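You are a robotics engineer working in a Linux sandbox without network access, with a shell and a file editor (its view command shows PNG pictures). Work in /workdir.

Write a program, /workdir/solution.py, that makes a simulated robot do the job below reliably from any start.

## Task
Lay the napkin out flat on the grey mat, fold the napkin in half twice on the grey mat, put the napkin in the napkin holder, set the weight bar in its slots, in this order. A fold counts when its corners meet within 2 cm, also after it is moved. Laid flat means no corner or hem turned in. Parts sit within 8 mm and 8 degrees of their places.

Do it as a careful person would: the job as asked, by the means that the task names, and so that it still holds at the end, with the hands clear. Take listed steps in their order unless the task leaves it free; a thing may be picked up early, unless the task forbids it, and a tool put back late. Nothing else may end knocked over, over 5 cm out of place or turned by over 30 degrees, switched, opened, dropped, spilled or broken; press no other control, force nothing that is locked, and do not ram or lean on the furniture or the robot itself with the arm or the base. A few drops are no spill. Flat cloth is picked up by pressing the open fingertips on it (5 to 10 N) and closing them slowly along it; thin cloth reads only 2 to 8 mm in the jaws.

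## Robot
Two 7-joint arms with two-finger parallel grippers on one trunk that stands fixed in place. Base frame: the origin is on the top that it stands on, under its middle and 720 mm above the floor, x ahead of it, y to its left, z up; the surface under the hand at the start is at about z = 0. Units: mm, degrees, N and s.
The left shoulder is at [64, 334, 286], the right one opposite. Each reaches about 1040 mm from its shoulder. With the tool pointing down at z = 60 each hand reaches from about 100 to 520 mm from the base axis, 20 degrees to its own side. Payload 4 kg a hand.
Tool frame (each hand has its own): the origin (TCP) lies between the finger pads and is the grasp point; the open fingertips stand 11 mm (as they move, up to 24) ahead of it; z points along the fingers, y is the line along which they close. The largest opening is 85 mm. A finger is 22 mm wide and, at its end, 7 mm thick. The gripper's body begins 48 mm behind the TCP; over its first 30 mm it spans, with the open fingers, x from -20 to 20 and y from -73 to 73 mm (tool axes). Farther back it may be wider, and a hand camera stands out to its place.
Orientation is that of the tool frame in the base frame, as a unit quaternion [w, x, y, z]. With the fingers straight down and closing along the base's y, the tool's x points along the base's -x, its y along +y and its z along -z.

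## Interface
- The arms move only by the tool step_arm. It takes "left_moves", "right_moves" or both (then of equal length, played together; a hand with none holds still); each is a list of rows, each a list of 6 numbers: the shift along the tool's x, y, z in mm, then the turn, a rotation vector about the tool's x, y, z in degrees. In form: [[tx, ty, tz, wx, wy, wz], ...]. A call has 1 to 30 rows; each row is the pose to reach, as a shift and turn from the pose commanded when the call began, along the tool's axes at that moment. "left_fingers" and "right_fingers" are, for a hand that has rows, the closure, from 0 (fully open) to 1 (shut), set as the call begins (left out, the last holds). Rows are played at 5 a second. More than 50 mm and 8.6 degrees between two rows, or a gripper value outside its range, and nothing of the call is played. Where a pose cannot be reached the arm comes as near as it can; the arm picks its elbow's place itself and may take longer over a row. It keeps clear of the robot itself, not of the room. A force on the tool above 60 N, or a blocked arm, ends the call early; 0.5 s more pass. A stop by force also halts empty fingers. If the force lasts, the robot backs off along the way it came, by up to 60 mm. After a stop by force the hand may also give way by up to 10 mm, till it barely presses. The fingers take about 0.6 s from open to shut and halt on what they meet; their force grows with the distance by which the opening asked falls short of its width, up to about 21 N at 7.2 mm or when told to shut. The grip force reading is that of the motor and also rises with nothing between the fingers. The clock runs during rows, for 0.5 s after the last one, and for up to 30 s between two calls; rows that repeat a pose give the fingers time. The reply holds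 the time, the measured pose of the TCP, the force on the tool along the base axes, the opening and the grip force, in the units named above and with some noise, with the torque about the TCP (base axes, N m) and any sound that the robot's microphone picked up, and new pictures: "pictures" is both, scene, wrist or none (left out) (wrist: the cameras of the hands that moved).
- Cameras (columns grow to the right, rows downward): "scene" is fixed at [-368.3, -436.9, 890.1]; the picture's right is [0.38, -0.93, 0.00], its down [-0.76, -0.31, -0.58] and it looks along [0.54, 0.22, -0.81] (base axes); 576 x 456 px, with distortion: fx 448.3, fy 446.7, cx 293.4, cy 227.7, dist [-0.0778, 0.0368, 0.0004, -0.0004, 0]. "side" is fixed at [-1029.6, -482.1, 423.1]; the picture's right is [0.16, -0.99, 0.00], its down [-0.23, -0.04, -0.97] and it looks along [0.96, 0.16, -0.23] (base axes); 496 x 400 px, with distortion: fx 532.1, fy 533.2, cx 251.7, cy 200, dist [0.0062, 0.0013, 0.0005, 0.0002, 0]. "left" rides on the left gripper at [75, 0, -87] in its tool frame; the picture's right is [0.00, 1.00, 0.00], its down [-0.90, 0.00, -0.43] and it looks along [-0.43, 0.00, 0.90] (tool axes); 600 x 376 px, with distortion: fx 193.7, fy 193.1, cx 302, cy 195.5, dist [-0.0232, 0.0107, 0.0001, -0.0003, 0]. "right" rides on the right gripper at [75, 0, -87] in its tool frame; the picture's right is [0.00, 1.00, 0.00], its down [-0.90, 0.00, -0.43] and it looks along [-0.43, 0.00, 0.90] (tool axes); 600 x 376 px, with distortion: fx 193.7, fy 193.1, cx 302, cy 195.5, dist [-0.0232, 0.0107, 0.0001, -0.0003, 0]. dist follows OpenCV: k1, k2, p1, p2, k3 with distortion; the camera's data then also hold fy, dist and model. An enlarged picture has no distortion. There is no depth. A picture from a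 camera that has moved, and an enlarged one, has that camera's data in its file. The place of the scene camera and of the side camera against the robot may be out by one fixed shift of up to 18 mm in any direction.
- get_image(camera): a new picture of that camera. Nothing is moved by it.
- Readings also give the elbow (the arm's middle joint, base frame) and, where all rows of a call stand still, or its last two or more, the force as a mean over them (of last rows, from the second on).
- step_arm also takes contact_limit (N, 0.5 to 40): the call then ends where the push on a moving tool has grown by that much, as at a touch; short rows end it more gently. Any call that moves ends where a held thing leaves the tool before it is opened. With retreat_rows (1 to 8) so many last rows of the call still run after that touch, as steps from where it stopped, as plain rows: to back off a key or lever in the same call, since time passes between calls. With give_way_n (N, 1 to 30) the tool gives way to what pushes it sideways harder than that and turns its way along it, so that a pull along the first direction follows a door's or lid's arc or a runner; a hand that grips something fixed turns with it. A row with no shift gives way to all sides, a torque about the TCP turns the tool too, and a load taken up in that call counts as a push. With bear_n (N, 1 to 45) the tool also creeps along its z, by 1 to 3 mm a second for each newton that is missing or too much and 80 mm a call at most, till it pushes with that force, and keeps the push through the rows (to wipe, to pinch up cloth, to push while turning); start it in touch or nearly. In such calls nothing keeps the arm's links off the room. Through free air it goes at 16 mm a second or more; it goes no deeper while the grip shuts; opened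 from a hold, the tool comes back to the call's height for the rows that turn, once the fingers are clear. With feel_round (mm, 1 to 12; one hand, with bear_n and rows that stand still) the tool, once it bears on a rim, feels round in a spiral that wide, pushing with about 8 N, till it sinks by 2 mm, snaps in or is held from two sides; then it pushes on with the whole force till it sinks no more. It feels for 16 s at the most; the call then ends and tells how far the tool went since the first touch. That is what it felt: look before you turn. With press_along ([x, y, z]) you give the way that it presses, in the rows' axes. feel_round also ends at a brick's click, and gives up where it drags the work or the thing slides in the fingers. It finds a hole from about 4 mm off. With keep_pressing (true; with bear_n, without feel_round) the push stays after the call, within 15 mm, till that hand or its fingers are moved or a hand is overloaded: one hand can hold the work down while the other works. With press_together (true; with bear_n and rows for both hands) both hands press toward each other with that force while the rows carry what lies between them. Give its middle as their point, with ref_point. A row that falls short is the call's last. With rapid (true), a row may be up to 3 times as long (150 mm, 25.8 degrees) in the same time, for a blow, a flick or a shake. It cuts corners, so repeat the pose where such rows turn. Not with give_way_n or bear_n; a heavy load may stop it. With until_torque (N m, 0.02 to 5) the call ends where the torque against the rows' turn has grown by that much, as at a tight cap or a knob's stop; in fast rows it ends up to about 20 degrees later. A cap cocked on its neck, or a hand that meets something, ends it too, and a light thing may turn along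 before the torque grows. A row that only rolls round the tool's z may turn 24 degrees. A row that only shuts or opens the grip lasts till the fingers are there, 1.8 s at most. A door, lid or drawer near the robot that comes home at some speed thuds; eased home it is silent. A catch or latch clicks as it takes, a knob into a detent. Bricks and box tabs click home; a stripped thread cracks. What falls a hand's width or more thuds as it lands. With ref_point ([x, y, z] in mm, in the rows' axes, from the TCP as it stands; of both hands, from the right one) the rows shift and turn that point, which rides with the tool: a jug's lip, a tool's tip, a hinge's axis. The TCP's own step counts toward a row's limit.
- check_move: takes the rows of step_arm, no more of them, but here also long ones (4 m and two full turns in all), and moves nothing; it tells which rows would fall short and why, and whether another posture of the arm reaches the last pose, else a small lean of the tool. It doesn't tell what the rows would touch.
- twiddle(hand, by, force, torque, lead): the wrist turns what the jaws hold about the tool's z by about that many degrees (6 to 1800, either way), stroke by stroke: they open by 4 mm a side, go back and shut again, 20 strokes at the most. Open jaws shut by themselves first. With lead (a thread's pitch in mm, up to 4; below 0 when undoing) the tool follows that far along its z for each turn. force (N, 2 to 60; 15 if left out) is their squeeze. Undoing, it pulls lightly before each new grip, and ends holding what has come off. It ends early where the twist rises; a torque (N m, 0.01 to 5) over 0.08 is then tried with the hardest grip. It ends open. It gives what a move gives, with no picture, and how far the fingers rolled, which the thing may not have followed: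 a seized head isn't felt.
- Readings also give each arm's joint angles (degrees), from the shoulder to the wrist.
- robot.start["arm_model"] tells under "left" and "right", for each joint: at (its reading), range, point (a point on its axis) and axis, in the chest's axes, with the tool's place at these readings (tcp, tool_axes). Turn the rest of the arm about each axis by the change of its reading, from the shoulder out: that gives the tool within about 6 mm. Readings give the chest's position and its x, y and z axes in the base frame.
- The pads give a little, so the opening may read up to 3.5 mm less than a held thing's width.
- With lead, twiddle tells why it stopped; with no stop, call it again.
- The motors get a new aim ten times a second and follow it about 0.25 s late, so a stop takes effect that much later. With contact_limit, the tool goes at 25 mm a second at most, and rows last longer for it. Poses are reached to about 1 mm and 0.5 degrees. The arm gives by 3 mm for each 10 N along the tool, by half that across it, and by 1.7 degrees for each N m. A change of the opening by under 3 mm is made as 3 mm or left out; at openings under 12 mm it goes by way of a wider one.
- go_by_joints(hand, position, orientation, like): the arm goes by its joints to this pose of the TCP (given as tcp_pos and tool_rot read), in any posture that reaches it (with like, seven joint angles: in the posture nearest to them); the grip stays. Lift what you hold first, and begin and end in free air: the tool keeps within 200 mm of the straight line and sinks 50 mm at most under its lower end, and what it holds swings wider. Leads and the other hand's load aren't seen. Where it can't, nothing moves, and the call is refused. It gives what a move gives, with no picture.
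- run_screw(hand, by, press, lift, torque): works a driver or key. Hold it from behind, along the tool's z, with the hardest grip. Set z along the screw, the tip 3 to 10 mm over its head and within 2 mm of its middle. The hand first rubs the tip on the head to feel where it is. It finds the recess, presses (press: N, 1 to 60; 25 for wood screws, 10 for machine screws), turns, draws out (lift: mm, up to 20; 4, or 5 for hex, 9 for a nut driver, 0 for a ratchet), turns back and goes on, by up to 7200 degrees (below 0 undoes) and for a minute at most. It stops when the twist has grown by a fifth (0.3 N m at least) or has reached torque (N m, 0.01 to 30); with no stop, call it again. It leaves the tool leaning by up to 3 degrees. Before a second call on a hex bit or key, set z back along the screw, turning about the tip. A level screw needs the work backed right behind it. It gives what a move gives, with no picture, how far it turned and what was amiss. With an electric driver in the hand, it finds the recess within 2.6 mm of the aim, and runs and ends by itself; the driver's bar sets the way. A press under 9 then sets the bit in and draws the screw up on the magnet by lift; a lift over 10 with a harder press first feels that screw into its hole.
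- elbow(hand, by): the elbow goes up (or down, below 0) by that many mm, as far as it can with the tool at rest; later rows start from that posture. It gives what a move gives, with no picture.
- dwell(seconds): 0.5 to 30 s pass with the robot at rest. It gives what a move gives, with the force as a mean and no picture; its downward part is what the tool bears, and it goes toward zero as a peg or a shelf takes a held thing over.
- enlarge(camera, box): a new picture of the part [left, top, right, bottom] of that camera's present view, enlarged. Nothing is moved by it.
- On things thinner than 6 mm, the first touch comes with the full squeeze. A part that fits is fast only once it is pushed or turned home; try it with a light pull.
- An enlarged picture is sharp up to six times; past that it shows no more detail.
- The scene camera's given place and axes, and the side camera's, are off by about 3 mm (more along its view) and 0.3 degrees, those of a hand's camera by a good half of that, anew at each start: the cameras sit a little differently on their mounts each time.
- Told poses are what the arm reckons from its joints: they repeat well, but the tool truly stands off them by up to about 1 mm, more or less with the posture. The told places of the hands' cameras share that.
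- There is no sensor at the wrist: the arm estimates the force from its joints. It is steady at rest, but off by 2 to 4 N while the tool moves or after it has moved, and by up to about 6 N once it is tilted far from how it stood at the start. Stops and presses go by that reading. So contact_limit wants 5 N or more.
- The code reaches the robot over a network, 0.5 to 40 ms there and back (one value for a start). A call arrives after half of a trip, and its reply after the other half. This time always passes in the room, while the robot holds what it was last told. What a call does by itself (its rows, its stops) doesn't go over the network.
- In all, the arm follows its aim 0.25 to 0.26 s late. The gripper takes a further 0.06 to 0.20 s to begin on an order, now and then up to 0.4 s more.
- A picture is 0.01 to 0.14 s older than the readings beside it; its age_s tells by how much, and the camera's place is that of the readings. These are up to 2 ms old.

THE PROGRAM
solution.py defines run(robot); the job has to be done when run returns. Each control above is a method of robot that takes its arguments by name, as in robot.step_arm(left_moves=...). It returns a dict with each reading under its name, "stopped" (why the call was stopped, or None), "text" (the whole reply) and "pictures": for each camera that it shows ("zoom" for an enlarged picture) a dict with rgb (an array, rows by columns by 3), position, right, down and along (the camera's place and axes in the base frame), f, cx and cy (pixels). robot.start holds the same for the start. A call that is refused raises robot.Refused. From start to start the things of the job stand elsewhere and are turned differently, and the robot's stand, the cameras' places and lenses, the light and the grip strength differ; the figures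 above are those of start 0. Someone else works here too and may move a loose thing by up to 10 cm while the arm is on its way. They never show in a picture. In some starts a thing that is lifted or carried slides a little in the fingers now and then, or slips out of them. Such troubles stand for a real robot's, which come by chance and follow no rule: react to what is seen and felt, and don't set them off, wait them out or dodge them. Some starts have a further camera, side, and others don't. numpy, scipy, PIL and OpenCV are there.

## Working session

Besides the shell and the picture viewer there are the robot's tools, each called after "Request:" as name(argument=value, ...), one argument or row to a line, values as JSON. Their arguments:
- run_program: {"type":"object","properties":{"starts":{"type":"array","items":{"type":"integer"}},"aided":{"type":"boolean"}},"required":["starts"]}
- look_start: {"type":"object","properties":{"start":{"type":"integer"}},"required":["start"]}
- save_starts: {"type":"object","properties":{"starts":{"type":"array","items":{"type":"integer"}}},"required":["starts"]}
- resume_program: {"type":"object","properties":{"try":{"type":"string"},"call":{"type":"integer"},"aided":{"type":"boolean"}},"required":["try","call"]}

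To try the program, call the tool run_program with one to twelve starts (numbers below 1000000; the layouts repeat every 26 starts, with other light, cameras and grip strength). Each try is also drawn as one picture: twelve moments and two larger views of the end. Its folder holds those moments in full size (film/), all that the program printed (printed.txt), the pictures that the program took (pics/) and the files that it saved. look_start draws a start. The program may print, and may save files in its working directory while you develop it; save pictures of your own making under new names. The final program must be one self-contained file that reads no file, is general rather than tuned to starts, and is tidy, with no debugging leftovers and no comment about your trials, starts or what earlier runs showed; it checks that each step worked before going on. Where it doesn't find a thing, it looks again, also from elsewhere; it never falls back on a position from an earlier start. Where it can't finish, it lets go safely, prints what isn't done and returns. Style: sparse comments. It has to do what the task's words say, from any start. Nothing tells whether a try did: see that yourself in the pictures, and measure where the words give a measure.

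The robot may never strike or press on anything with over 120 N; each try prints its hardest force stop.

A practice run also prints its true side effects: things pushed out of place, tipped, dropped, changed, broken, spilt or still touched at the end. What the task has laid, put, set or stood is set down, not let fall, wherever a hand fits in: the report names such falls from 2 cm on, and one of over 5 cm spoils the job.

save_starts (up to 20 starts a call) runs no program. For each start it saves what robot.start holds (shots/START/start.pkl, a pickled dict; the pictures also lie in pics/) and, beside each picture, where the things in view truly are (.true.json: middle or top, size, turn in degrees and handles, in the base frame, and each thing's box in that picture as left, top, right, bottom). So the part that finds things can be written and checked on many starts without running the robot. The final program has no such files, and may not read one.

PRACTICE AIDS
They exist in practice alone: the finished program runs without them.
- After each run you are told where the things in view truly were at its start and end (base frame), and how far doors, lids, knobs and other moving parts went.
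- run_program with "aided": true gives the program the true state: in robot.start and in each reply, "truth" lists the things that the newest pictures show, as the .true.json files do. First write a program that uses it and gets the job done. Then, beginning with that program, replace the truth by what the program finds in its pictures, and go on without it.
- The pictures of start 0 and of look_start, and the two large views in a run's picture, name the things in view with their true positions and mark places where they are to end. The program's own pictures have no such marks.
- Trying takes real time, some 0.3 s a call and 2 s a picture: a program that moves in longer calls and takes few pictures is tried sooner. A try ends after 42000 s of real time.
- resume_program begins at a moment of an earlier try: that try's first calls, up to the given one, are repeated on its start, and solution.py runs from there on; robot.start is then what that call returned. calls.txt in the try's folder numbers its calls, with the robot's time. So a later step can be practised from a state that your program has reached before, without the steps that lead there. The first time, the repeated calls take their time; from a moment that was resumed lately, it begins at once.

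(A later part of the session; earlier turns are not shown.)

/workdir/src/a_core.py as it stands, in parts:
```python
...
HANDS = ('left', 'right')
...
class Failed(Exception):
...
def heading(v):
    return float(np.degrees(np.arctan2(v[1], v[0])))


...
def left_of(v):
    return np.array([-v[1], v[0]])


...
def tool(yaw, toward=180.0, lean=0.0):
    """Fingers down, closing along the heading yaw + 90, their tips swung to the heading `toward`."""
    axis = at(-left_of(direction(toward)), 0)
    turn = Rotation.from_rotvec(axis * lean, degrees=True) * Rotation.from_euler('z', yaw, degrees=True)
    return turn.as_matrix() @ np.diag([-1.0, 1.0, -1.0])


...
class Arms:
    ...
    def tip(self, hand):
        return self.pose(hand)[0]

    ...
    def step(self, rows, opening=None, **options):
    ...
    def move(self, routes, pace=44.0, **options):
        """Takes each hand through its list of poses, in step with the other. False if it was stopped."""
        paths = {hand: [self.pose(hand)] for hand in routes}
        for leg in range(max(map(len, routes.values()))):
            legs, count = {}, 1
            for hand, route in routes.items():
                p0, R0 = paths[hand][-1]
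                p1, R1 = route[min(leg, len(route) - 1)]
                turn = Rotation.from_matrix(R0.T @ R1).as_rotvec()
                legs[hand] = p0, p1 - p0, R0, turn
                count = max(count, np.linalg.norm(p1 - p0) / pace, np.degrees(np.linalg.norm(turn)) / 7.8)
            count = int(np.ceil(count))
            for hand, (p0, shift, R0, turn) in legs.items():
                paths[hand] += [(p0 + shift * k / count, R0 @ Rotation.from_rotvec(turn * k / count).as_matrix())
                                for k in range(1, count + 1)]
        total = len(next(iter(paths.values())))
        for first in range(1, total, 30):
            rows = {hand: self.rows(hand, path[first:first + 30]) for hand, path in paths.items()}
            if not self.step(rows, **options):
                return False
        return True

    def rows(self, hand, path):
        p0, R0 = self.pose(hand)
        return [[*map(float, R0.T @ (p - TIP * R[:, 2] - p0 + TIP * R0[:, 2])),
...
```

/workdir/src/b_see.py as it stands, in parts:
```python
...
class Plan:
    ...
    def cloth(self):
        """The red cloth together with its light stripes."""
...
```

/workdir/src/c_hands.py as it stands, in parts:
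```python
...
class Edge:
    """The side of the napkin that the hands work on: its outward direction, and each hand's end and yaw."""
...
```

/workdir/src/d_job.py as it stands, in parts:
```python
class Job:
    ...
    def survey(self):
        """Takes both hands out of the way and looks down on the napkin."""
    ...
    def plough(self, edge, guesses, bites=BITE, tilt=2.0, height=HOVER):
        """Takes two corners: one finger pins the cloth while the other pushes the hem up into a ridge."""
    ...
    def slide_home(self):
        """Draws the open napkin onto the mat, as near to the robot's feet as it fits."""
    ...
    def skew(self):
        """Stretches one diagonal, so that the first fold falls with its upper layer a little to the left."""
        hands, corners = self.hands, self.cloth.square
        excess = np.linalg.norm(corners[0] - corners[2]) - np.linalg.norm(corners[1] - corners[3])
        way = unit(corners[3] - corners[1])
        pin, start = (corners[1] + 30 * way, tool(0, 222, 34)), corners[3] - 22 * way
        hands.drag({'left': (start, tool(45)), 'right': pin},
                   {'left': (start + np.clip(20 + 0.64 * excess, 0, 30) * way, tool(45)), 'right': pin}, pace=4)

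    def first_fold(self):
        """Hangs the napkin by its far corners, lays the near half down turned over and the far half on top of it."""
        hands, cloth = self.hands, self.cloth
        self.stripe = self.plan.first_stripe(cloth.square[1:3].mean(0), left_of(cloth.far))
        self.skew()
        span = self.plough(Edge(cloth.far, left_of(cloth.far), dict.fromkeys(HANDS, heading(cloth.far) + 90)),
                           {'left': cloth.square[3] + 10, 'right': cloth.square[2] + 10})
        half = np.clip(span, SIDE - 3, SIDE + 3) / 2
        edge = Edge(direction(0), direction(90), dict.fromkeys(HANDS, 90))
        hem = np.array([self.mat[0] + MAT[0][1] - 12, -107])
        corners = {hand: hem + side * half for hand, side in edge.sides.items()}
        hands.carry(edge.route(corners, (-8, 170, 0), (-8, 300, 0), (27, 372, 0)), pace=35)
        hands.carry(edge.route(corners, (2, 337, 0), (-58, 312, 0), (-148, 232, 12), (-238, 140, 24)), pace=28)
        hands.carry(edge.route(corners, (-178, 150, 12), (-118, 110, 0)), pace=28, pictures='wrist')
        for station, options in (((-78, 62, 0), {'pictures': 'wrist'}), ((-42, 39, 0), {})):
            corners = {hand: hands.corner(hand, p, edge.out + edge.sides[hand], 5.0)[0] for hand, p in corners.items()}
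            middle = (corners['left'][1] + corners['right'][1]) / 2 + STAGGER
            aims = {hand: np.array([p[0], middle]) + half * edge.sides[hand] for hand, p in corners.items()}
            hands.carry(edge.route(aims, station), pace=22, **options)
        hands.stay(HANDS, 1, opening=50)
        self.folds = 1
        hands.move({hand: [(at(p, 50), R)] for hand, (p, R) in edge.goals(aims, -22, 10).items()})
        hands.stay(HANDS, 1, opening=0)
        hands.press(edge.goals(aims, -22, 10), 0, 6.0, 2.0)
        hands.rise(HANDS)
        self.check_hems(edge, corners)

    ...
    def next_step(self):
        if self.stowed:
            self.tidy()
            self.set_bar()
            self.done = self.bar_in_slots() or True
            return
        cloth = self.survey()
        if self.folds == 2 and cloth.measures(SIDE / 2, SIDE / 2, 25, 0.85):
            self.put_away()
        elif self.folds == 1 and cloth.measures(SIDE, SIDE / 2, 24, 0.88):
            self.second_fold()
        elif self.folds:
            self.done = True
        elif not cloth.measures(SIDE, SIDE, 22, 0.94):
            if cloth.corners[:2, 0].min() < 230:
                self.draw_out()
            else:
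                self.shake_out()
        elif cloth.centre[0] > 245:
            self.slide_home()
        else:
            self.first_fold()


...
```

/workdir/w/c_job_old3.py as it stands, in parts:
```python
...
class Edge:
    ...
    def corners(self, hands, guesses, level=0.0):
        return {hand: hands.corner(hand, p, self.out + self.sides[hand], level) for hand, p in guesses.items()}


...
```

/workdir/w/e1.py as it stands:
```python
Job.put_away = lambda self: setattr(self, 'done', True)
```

```bash
cd /workdir && cat w/dev.py; cat mk.sh sum.sh lg.sh; cat w/off.py
```

```text
import sys, time, pickle
T0 = time.time(); LOG = open('log.txt', 'w'); NPIC = [0]
def log(*a): print(*a, file=LOG, flush=True)
def nap(r):
    for t in r.get('truth') or []:
        if t['name'] == 'napkin': return t
def brief(r, tag=''):
    s = '%-16s t%.1f r%.0f ' % (tag, r['time'], time.time() - T0)
    for h in HANDS:
        w, x, y, z = r[h + '_tool_rot']; R = Rotation.from_quat([x, y, z, w]).as_matrix()
        s += '%s%s F%s w%.1f ' % (h[0], np.round(np.array(r[h + '_tcp_pos']) + 24 * R[:, 2]).astype(int).tolist(), np.round(r[h + '_wrist_force']).astype(int).tolist(), r[h + '_grip_width'])
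    s = s.replace(', ', ',')
    t = nap(r)
    if t: s += '| %s %s %s' % (str(np.array(t['own_corners']).astype(int).tolist()).replace(' ', ''), t['lies_open'], t['top_z'])
    if r.get('stopped'): s += ' STOP ' + r['stopped'][14:110]
    log(s)
_step = Arms.step
def step(self, rows, opening=None, **o):
    f = sys._getframe(1)
    while f.f_code.co_name in ('move', 'stay', 'shift', 'step', 'glide', 'carry'): f = f.f_back
    try: ok = _step(self, rows, opening, **o)
    finally: brief(self.now, '%s:%d' % (f.f_code.co_name[:11], len(next(iter(rows.values())))))
    if 'short' in self.now['text'] and not self.now['stopped']: log('    TEXT', [l for l in self.now['text'].split('\n') if 'short' in l][0][:200])
    if f.f_code.co_name == 'pinch' and PT: log('    TEXT', self.now['text'].replace('\n', ' | ')[:PT])
    return ok
PT = 0
Arms.step = step
def save(name, rgb):
    NPIC[0] += 1
    cv2.imwrite('s%02d_%s.png' % (NPIC[0], name), np.ascontiguousarray(np.clip(rgb, 0, 255).astype(np.uint8)[..., ::-1]))
def draw(P, c=None, marks=()):
    im = np.clip(P.rgb, 0, 255).astype(np.uint8).copy()
    px = lambda p: tuple(int(round(v)) for v in ((np.array(p[:2]) - P.low) / P.cell)[::-1])
    if c is not None:
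        for p in c.outline: im[px(p)[::-1]] = (0, 255, 0)
        for i, p in enumerate(c.corners): cv2.circle(im, px(p), 3 + i, (0, 0, 255), 1)
    for p in marks: cv2.drawMarker(im, px(p), (255, 255, 0), 0, 8)
    return im[::-1, ::-1]
_survey = Job.survey
def survey(self, *a, **k):
    c = _survey(self, *a, **k)
    if c is not None:
        log('   SEEN area %.3f' % (c.area / SIDE ** 2), 'corners', c.corners.round().astype(int).tolist(), 'len', c.lengths.round().tolist(), 'square', c.square.round().astype(int).tolist())
    verdict(self)
    save('survey', draw(self.plan, c))
    return c
Job.survey = survey
_CAMS = {}
def snap(job, name, cam, P=None, half=None):
    r = job.robot
    if P is None: return save(name, r.get_image(camera=cam)['pictures'][cam]['rgb'])
    if cam in HANDS or cam not in _CAMS:
        try: _CAMS[cam] = r.get_image(camera=cam)['pictures'][cam]
        except Exception: return
    c = _CAMS[cam]
    u, v = project(c, np.array(P, float)); s = half * c['f'] / np.linalg.norm(np.array(P) - c['position'])
    H, W = c['rgb'].shape[:2]; k = H / W
    save(name, r.enlarge(camera=cam, box=[int(max(0, u - s)), int(max(0, v - s * k)), int(min(W, u + s)), int(min(H, v + s * k))])['pictures']['zoom']['rgb'])
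_corner = Plan.corner
def corner(self, mask, guess, outward, *a, **k):
    r = _corner(self, mask, guess, outward, *a, **k)
    log('   CORNER', np.round(guess), None if r is None else (r[0].round(1).tolist(), round(heading(r[1])), round(heading(r[2]))))
    im = draw(self, None, [] if r is None else [r[0]]).copy(); e = (mask & ~(cv2.erode(mask.astype(np.uint8), disc(1)) > 0))[::-1, ::-1]; im[e] = (0, 255, 0)
    c = (np.array(im.shape[:2]) - (np.array(guess) - self.low) / self.cell).astype(int); h = int(90 / self.cell)
    save('corner', im[max(0, c[0] - h):c[0] + h, max(0, c[1] - h):c[1] + h])
    return r
Plan.corner = corner
_locate = locate
def locate(picture, feature, boxes, z, low, high, yaws):
    r = _locate(picture, feature, boxes, z, low, high, yaws)
    name = [k for k in ('MAT', 'HOLDER', 'BAR', 'BAR_END', 'KNOB') if globals()[k] is boxes][0]
    log('   LOCATE %s z%.0f score %.2f %s %.2f' % (name, z, r[0], r[1].round(1), r[2]))
    if name != 'MAT' and PICS_LOCATE:
        s = 40 if name in ('BAR_END', 'KNOB') else 170
        P = Plan(picture, r[1] - s, r[1] + s, z, s / 170)
        u = direction(r[2])
        save(name, draw(P, None, [r[1] + (o + i * a) * u + j * b * left_of(u) for o, a, b in boxes for i in (1, -1) for j in (1, -1)]))
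    return r
PICS_LOCATE = False
_nih = Job.napkin_in_holder
def nih(self):
    c = _nih(self); t = nap(self.hands.now)
    log('   TRAY middle', c.middle().round(1), 'turn %.1f' % heading(c.far), 'len', c.lengths.round().tolist(), 'truth', t and t['centre'])
    verdict(self); save('tray', draw(self.plan, c)); return c
Job.napkin_in_holder = nih
def variant():
    n = int(open('/workdir/w/variant.txt').read()); open('/workdir/w/variant.txt', 'w').write(str(n + 1)); log('VARIANT', n); return n
def tips(job, name, hand='right'):
    save(name, job.robot.enlarge(camera=hand, box=[252, 190, 352, 253])['pictures']['zoom']['rgb'])
_tuck = Job.tuck
def tuck_(self, edge, posts, shorts, level=0.0):
    log('   TUCK', {k: (np.round(posts[k]).tolist(), round(float(shorts[k]), 1)) for k in posts}); return _tuck(self, edge, posts, shorts, level)
Job.tuck = tuck_
_ends = Plan.stripe_ends
def ends_(self, start):
    e = _ends(self, start); log('   ENDS', e.round().astype(int).tolist()); save('ends', draw(self, None, e)); return e
Plan.stripe_ends = ends_
_fs = Plan.first_stripe
def fs_(self, p, way):
    r = _fs(self, p, way); log('   STRIPE from', np.round(p), r and round(r, 1)); return r
Plan.first_stripe = fs_
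_edge = Plan.edge
def edge_(self, mask, p, way, half=6.0):
    r = _edge(self, mask, p, way, half); log('   EDGE', np.round(p), round(heading(way)), r.round(1)); return r
Plan.edge = edge_
def C(h): return np.array(nap(h.now)['own_corners'])[:, :2].astype(float)

def verdict(job):
    t = nap(job.hands.now)
    if not t: return
    c = np.array(t['own_corners'], float); d = lambda i, j: np.linalg.norm(c[i] - c[j])
    log('   TRUE folds', job.folds, 'open', t['lies_open'], 'top', t['top_z'], 'mid', t['centre'], 'd03 %.0f d12 %.0f' % (d(0, 3), d(1, 2)), 'spread %.1f' % max(d(i, j) for i, j in combinations(range(4), 2)), str(c.astype(int).tolist()).replace(' ', ''))
_lg = Job.let_go
def lg_(self):
    log('   LETGO', sys.exc_info()[1]); snap(self, 'letgo', 'scene'); return _lg(self)
Job.let_go = lg_
def shear(h):
    c = C(h); d = lambda i, j: np.linalg.norm(c[i] - c[j])
    log('   SHEAR %.1f' % ((d(0, 2) - d(1, 3)) / 2 ** .5), 'sides', [round(d(i, (i + 1) % 4)) for i in range(4)])

def zoom(job, hand, P, half):
    c = job.hands.now['pictures'][hand]
    uv = project(c, [at(np.array(P[:2]) + [i * half, j * half], 2) for i in (1, -1) for j in (1, -1)])
    lo, hi = np.clip(uv.min(0), 0, [600, 376]).astype(int), np.clip(uv.max(0), 0, [600, 376]).astype(int)
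    return job.robot.enlarge(camera=hand, box=[*map(int, lo), *map(int, hi)])['pictures']['zoom']
def check_hems(self, edge, corners):
    self.hands.hover(edge.goals(corners, -15, {'left': 5, 'right': 50}), OPENING, 110)
    for h in HANDS:
        p = corners[h] - 15 * edge.out - 35 * edge.sides[h]
        save(h, draw(Plan(zoom(self, h, p, 60), p - 55, p + 55, 2.5, 0.35)))
    log('   HEMS', {h: corners[h].round(1).tolist() for h in HANDS}, C(self.hands).tolist())
Job.check_hems = check_hems
_skew = Job.skew
def skew_(self):
    shear(self.hands); _skew(self); shear(self.hands)
Job.skew = skew_
cd /workdir
if [ -n "$1" ]; then cat src/*.py w/dev.py > solution.py; [ -f "$1" ] && cat "$1" >> solution.py; else cat src/*.py > solution.py; fi
python3 -m py_compile solution.py && wc -l solution.py
# usage: sum.sh N : verdict lines of the last N runs
cd /workdir; for d in $(ls -d runs/* | tail -$1); do echo "== $d"; grep -E "TRUE|LETGO|TUCK|STOP|TEXT|SEEN|BAR_END|TRAY" $d/log.txt | sed -E 's/ F\[[^]]*\]//g; s/ r[0-9]+ / /; s/  +/ /g; s/ square .*//' | cut -c1-${C:-150}; cat $d/printed.txt | tail -5; done
# usage: lg.sh dir [from to] : compact log of a run
cd /workdir; grep -v "${G:-^press}" runs/$1/log.txt | sed -E 's/ F\[[^]]*\]//g; s/ r[0-9]+ / /; s/  +/ /g' | cut -c1-${C:-175} | sed -n "${2:-1},${3:-999}p"; cat runs/$1/printed.txt | tail -8
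import json, glob, cv2, numpy as np, sys
exec(open('/workdir/src/a_core.py').read()); exec(open('/workdir/src/b_see.py').read())
def load(f):
    j = json.load(open(f[:-4] + '.json')); j = j.get('camera', j) if isinstance(j.get('camera'), dict) else j
    j['rgb'] = cv2.imread(f)[..., ::-1].copy(); j.setdefault('f', j.get('fx')); return j
def show(P, mask, marks=()):
    im = np.clip(P.rgb, 0, 255).astype(np.uint8).copy()
    im[mask & ~(cv2.erode(mask.astype(np.uint8), disc(1)) > 0)] = (0, 0, 255)
    for p in marks: cv2.drawMarker(im, tuple(int(round(v)) for v in ((np.array(p[:2]) - P.low) / P.cell)[::-1]), (0, 255, 0), 0, 8)
    return np.ascontiguousarray(im[::-1, ::-1, ::-1])
def sheet(ims, cols, out, size=None):
    if size: ims = [cv2.resize(i, size, interpolation=cv2.INTER_AREA) for i in ims]
    while len(ims) % cols: ims.append(ims[0] * 0)
    cv2.imwrite(out, np.vstack([np.hstack(ims[i:i + cols]) for i in range(0, len(ims), cols)]))
```

```bash
cd /workdir && ls -d runs/* | tail -5; d=$(ls -d runs/114* | head -1); tail -12 $d/log.txt | cut -c1-260; tail -5 $d/calls.txt | cut -c1-400; cat $d/printed.txt
```

```text
runs/113_start15
runs/114_start1
runs/114_start2
runs/114_start3
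runs/114_start4
    TEXT right hand out of reach, approached as far as the arm can: row 1 (row 1: the arm would meet the robot's body; short by 25.0 mm and 5.0 degrees)
press:2          t86.0 r130 l[390,80,146] F[0,1,0] w0.0 r[190,-363,137] F[1,-1,1] w0.0 | [[55,95,1],[37,-278,1],[410,-305,1],[430,73,3]] 1.0 5.0
press:2          t86.9 r131 l[389,79,140] F[1,0,0] w0.0 r[189,-364,133] F[-1,-1,1] w0.0 | [[55,95,1],[37,-278,1],[410,-305,1],[430,73,3]] 1.0 5.0
press:2          t87.8 r132 l[390,78,133] F[1,1,0] w0.0 r[189,-366,129] F[-2,1,1] w0.0 | [[55,95,1],[37,-278,1],[410,-305,1],[430,73,3]] 1.0 5.0
press:2          t88.8 r132 l[389,77,127] F[2,1,0] w0.0 r[188,-367,126] F[0,0,1] w0.0 | [[55,95,1],[37,-278,1],[410,-305,1],[430,73,3]] 1.0 5.0
press:2          t90.0 r133 l[389,77,124] F[2,1,1] w0.0 r[188,-367,126] F[0,-1,1] w0.0 | [[55,95,1],[37,-278,1],[410,-305,1],[430,73,3]] 1.0 5.0
    TEXT right hand out of reach, approached as far as the arm can: row 1 (row 1: joint 4 at its end (1 is at the shoulder); short by 0.0 mm and 0.0 degrees)
drag:30          t90.7 r134 l[390,77,124] F[0,0,0] w0.0 r[188,-367,126] F[0,-1,1] w0.0 | [[55,95,1],[37,-278,1],[410,-305,1],[430,73,3]] 1.0 5.0
    TEXT right hand out of reach, approached as far as the arm can: row 1 (row 1: the arm would meet the robot's body; short by 3.0 mm and 1.0 degrees)
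drag:12          t90.7 r134 l[390,77,124] F[0,0,0] w0.0 r[188,-367,126] F[0,-1,1] w0.0 | [[55,95,1],[37,-278,1],[410,-305,1],[430,73,3]] 1.0 5.0
   LETGO row 1 steps farther than a row can; nothing moved
let_go:1         t91.6 r135 l[390,77,124] F[0,0,0] w0.0 r[188,-367,126] F[0,-1,1] w0.0 | [[55,95,1],[37,-278,1],[410,-305,1],[430,73,3]] 1.0 5.0
58 88.8 s step_arm
59 90.0 s step_arm
60 90.7 s step_arm
61 90.8 s get_image
62 91.6 s step_arm
row 1 steps farther than a row can; nothing moved
row 1 steps farther than a row can; nothing moved
row 1 steps farther than a row can; nothing moved
```

```bash
cd /workdir && python3 - <<'E'
import re
s=open('src/a_core.py').read()
s=s.replace("""            if not self.step(rows, **options):
                return False
        return True
""","""            if not self.step(rows, **options):
                return False
            if any(np.linalg.norm(self.tip(hand) - path[:first + 30][-1][0]) > 12 for hand, path in paths.items()):
                raise Failed('an arm could not reach its place')
        return True
""")
open('src/a_core.py','w').write(s)
s=open('src/d_job.py').read()
s=s.replace("""        pin, start = (corners[1] + 30 * way, tool(0, 222, 34)), corners[3] - 22 * way
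""","""        pin, start = (corners[1] + 22 * way, tool(0, 222, 34)), corners[3] - 22 * way
""")
s=s.replace("""        self.skew()
        span = self.plough(Edge(cloth.far, left_of(cloth.far), dict.fromkeys(HANDS, heading(cloth.far) + 90)),
                           {'left': cloth.square[3] + 10, 'right': cloth.square[2] + 10})
""","""        span = self.plough(Edge(cloth.far, left_of(cloth.far), dict.fromkeys(HANDS, heading(cloth.far) + 90)),
                           {'left': cloth.square[3], 'right': cloth.square[2]})
""")
s=s.replace("""        elif cloth.centre[0] > 245:
            self.slide_home()
""","""        elif cloth.centre[0] > 245:
            self.skew()
            self.survey()
            self.slide_home()
""")
open('src/d_job.py','w').write(s)
E
sh mk.sh w/e1.py; sh lg.sh 110_start15 | head -20
```

```text
957 solution.py
survey:13 t50.3 l[330,131,384] w85.1 r[400,-520,248] w85.1 | [[145,101,1],[145,-279,1],[517,-285,1],[520,90,4]] 1.0 5.0
 LOCATE MAT z0 score 0.25 [ 181.5 -180.9] -0.25
 SEEN area 0.975 corners [[149, 100], [146, -275], [509, -281], [516, 88]] len [375.0, 363.0, 369.0, 368.0] square [[145, 103], [143, -281], [511, -283], [518, 90]]
 TRUE folds 0 open 1.0 top 5.0 mid [335.0, -95.0, 1.0] d03 375 d12 372 spread 536.1 [[145,101,1],[145,-279,1],[517,-285,1],[520,90,4]]
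 SHEAR 7.1 sides [380, 372, 375, 375]
hover:13 t55.3 l[501,75,74] w0.0 r[159,-265,74] w0.0 | [[145,101,1],[145,-279,1],[517,-285,1],[520,90,4]] 1.0 5.0
run:2 t60.1 l[507,78,1] w0.0 r[158,-266,6] w0.0 | [[148,101,1],[143,-280,1],[518,-285,1],[524,93,1]] 1.0 4.0
 SHEAR 1.1 sides [381, 375, 378, 376]
run:2 t61.0 l[511,83,1] w0.0 r[158,-265,6] w0.0 | [[151,102,1],[144,-279,1],[521,-283,1],[528,98,1]] 1.0 4.0
 SHEAR -2.9 sides [381, 377, 381, 377]
run:2 t61.9 l[515,87,1] w0.0 r[159,-265,6] w0.0 | [[156,102,1],[145,-278,1],[522,-278,1],[532,103,1]] 1.0 4.0
 SHEAR -10.9 sides [380, 377, 381, 376]
run:2 t62.8 l[519,92,1] w0.0 r[159,-265,6] w0.0 | [[160,101,1],[146,-278,1],[522,-273,1],[536,107,1]] 0.98 4.0
 SHEAR -19.5 sides [379, 376, 380, 376]
run:2 t64.6 l[519,94,66] w0.0 r[188,-240,62] w0.0 | [[160,102,1],[154,-274,1],[524,-272,1],[530,104,3]] 0.97 5.0
 SHEAR -8.0 sides [376, 370, 376, 370]
survey:13 t67.7 l[331,131,388] w85.1 r[401,-520,250] w84.8 | [[160,102,1],[154,-274,1],[524,-272,1],[530,104,3]] 0.97 5.0
 SEEN area 0.951 corners [[162, 98], [156, -274], [518, -268], [526, 103]] len [372.0, 362.0, 371.0, 363.0] square [[161, 103], [151, -279], [518, -270], [528, 107]]
 TRUE folds 0 open 0.97 top 5.0 mid [345.0, -88.0, 1.0] d03 370 d12 370 spread 533.2 [[160,102,1],[154,-274,1],[524,-272,1],[530,104,3]]
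hover:13 t71.8 l[192,72,75] w0.0 r[186,-247,74] w0.0 | [[160,102,1],[154,-274,1],[524,-272,1],[530,104,3]] 0.97 5.0
```

Request:
run_program(
  starts=[1,2,3,4,5,6],
  aided=true,
)

```text
start 1: the program ran to its end; ended at 142 s after 87 calls; force stops 0; side effects: none; picture: runs/115_start1/film.png
truly, at the start (base frame, mm): napkin middle [239.0, -159.0, 11.0], its own corners [[129.0, 10.0, 8.0], [87.0, -256.0, 1.0], [210.0, -273.0, 13.0], [341.0, -21.0, 1.0]], 53% lying open; grey mat top [182.0, -180.0, 0.0], turned -90.0 degrees; napkin holder top [100.0, -580.0, 4.0], turned -90.0 degrees; weight bar middle [267.0, -630.0, 17.0], turned 90.0 degrees; napkin holder middle [100.0, -580.0, 21.0], turned -90.0 degrees
truly, at the end (base frame, mm): napkin middle [310.0, -30.0, 4.0], its own corners [[404.0, 60.0, 1.0], [392.0, 59.0, 11.0], [396.0, 60.0, 10.0], [399.0, 64.0, 1.0]], 27% lying open; grey mat top [182.0, -180.0, 0.0], turned -90.0 degrees; napkin holder top [100.0, -580.0, 4.0], turned -90.0 degrees; weight bar middle [267.0, -630.0, 17.0], turned 90.0 degrees; napkin holder middle [100.0, -580.0, 21.0], turned -90.0 degrees
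an arm could not reach its place

start 2: the program ran to its end; ended at 125 s after 77 calls; force stops 0; side effects: none; picture: runs/115_start2/film.png
truly, at the start (base frame, mm): napkin middle [209.0, -63.0, 10.0], its own corners [[65.0, 79.0, 1.0], [72.0, -196.0, 1.0], [211.0, -198.0, 12.0], [352.0, 112.0, 24.0]], 56% lying open; grey mat top [182.0, -180.0, 0.0], turned -90.0 degrees; napkin holder top [100.0, -580.0, 4.0], turned -90.0 degrees; weight bar middle [273.0, -563.0, 17.0], turned -83.0 degrees; napkin holder middle [100.0, -580.0, 21.0], turned -90.0 degrees
truly, at the end (base frame, mm): napkin middle [316.0, -108.0, 2.0], its own corners [[408.0, 79.0, 1.0], [408.0, -292.0, 5.0], [401.0, -289.0, 3.0], [399.0, 84.0, 1.0]], 51% lying open; grey mat top [182.0, -180.0, 0.0], turned -90.0 degrees; napkin holder top [100.0, -580.0, 4.0], turned -90.0 degrees; weight bar middle [273.0, -563.0, 17.0], turned -83.0 degrees; napkin holder middle [100.0, -580.0, 21.0], turned -90.0 degrees
an arm could not reach its place
a corner of the napkin is not where it was expected
an arm was stopped: stopped in row 15 (left hand): the arm was blocked; the commanded pose is now the measured one

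start 3: the program ran to its end; ended at 125 s after 79 calls; force stops 0; side effects: none; picture: runs/115_start3/film.png
truly, at the start (base frame, mm): napkin middle [221.0, -142.0, 11.0], its own corners [[81.0, -4.0, 1.0], [103.0, -277.0, 1.0], [221.0, -274.0, 2.0], [278.0, 8.0, 2.0]], 53% lying open; napkin holder top [100.0, -580.0, 4.0], turned -90.0 degrees; weight bar middle [293.0, -529.0, 17.0], turned -82.0 degrees
truly, at the end (base frame, mm): napkin middle [308.0, -31.0, 5.0], its own corners [[399.0, 65.0, 1.0], [375.0, 55.0, 16.0], [364.0, 57.0, 16.0], [391.0, 65.0, 2.0]], 26% lying open; grey mat top [182.0, -180.0, 0.0], turned -90.0 degrees; napkin holder top [100.0, -580.0, 4.0], turned -90.0 degrees; weight bar middle [293.0, -529.0, 17.0], turned -82.0 degrees; napkin holder middle [100.0, -580.0, 21.0], turned -90.0 degrees

start 4: the program ran to its end; ended at 142 s after 88 calls; force stops 0; side effects: none; picture: runs/115_start4/film.png
truly, at the start (base frame, mm): napkin middle [215.0, -120.0, 10.0], its own corners [[74.0, 35.0, 1.0], [73.0, -244.0, 1.0], [212.0, -250.0, 13.0], [299.0, 17.0, 2.0]], 57% lying open; grey mat top [182.0, -180.0, 0.0], turned -90.0 degrees; napkin holder top [100.0, -580.0, 4.0], turned -90.0 degrees; weight bar middle [283.0, -641.0, 17.0], turned 79.0 degrees; napkin holder middle [100.0, -580.0, 21.0], turned -90.0 degrees
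truly, at the end (base frame, mm): napkin middle [313.0, -34.0, 4.0], its own corners [[406.0, 58.0, 1.0], [393.0, 53.0, 12.0], [395.0, 58.0, 12.0], [401.0, 61.0, 1.0]], 25% lying open; grey mat top [182.0, -180.0, 0.0], turned -90.0 degrees; napkin holder top [100.0, -580.0, 4.0], turned -90.0 degrees; weight bar middle [283.0, -641.0, 17.0], turned 79.0 degrees
an arm could not reach its place
an arm was stopped: stopped in row 11 (left hand): the arm was blocked (forearm on something outside); the commanded pose is now the measured one
an arm was stopped: stopped in row 2 (left hand): the arm was blocked (forearm on something outside); the commanded pose is now the measured one

start 5: the program ran to its end; ended at 121 s after 73 calls; force stops 0; side effects: none; picture: runs/115_start5/film.png
truly, at the start (base frame, mm): napkin middle [235.0, -65.0, 12.0], its own corners [[85.0, 71.0, 14.0], [97.0, -201.0, 1.0], [256.0, -192.0, 2.0], [367.0, 108.0, 3.0]], 56% lying open; grey mat top [182.0, -130.0, 0.0], turned -90.0 degrees; napkin holder top [100.0, -530.0, 4.0], turned -90.0 degrees; weight bar middle [296.0, -474.0, 17.0], turned -77.0 degrees; napkin holder middle [100.0, -530.0, 21.0], turned -90.0 degrees
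truly, at the end (base frame, mm): napkin middle [319.0, -108.0, 2.0], its own corners [[408.0, 81.0, 1.0], [408.0, -297.0, 2.0], [412.0, -287.0, 1.0], [399.0, 87.0, 2.0]], 51% lying open; grey mat top [182.0, -130.0, 0.0], turned -90.0 degrees; napkin holder top [100.0, -530.0, 4.0], turned -90.0 degrees; weight bar middle [296.0, -474.0, 17.0], turned -77.0 degrees; napkin holder middle [100.0, -530.0, 21.0], turned -90.0 degrees
a corner of the napkin is not where it was expected
a corner of the napkin is not where it was expected
a corner of the napkin is not where it was expected

start 6: the program ran to its end; ended at 134 s after 87 calls; force stops 0; side effects: none; picture: runs/115_start6/film.png
truly, at the start (base frame, mm): napkin middle [223.0, -140.0, 10.0], its own corners [[77.0, 4.0, 1.0], [87.0, -268.0, 1.0], [228.0, -286.0, 1.0], [293.0, 24.0, 1.0]], 55% lying open; grey mat top [182.0, -180.0, 0.0], turned -90.0 degrees; napkin holder top [100.0, -580.0, 4.0], turned -90.0 degrees; weight bar middle [298.0, -495.0, 17.0], turned -94.0 degrees
truly, at the end (base frame, mm): napkin middle [308.0, -41.0, 5.0], its own corners [[401.0, 68.0, 1.0], [272.0, -115.0, 32.0], [398.0, 53.0, 6.0], [398.0, 70.0, 1.0]], 27% lying open; grey mat top [182.0, -180.0, 0.0], turned -90.0 degrees; napkin holder top [100.0, -580.0, 4.0], turned -90.0 degrees; weight bar middle [298.0, -495.0, 17.0], turned -94.0 degrees; napkin holder middle [100.0, -580.0, 21.0], turned -90.0 degrees
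```

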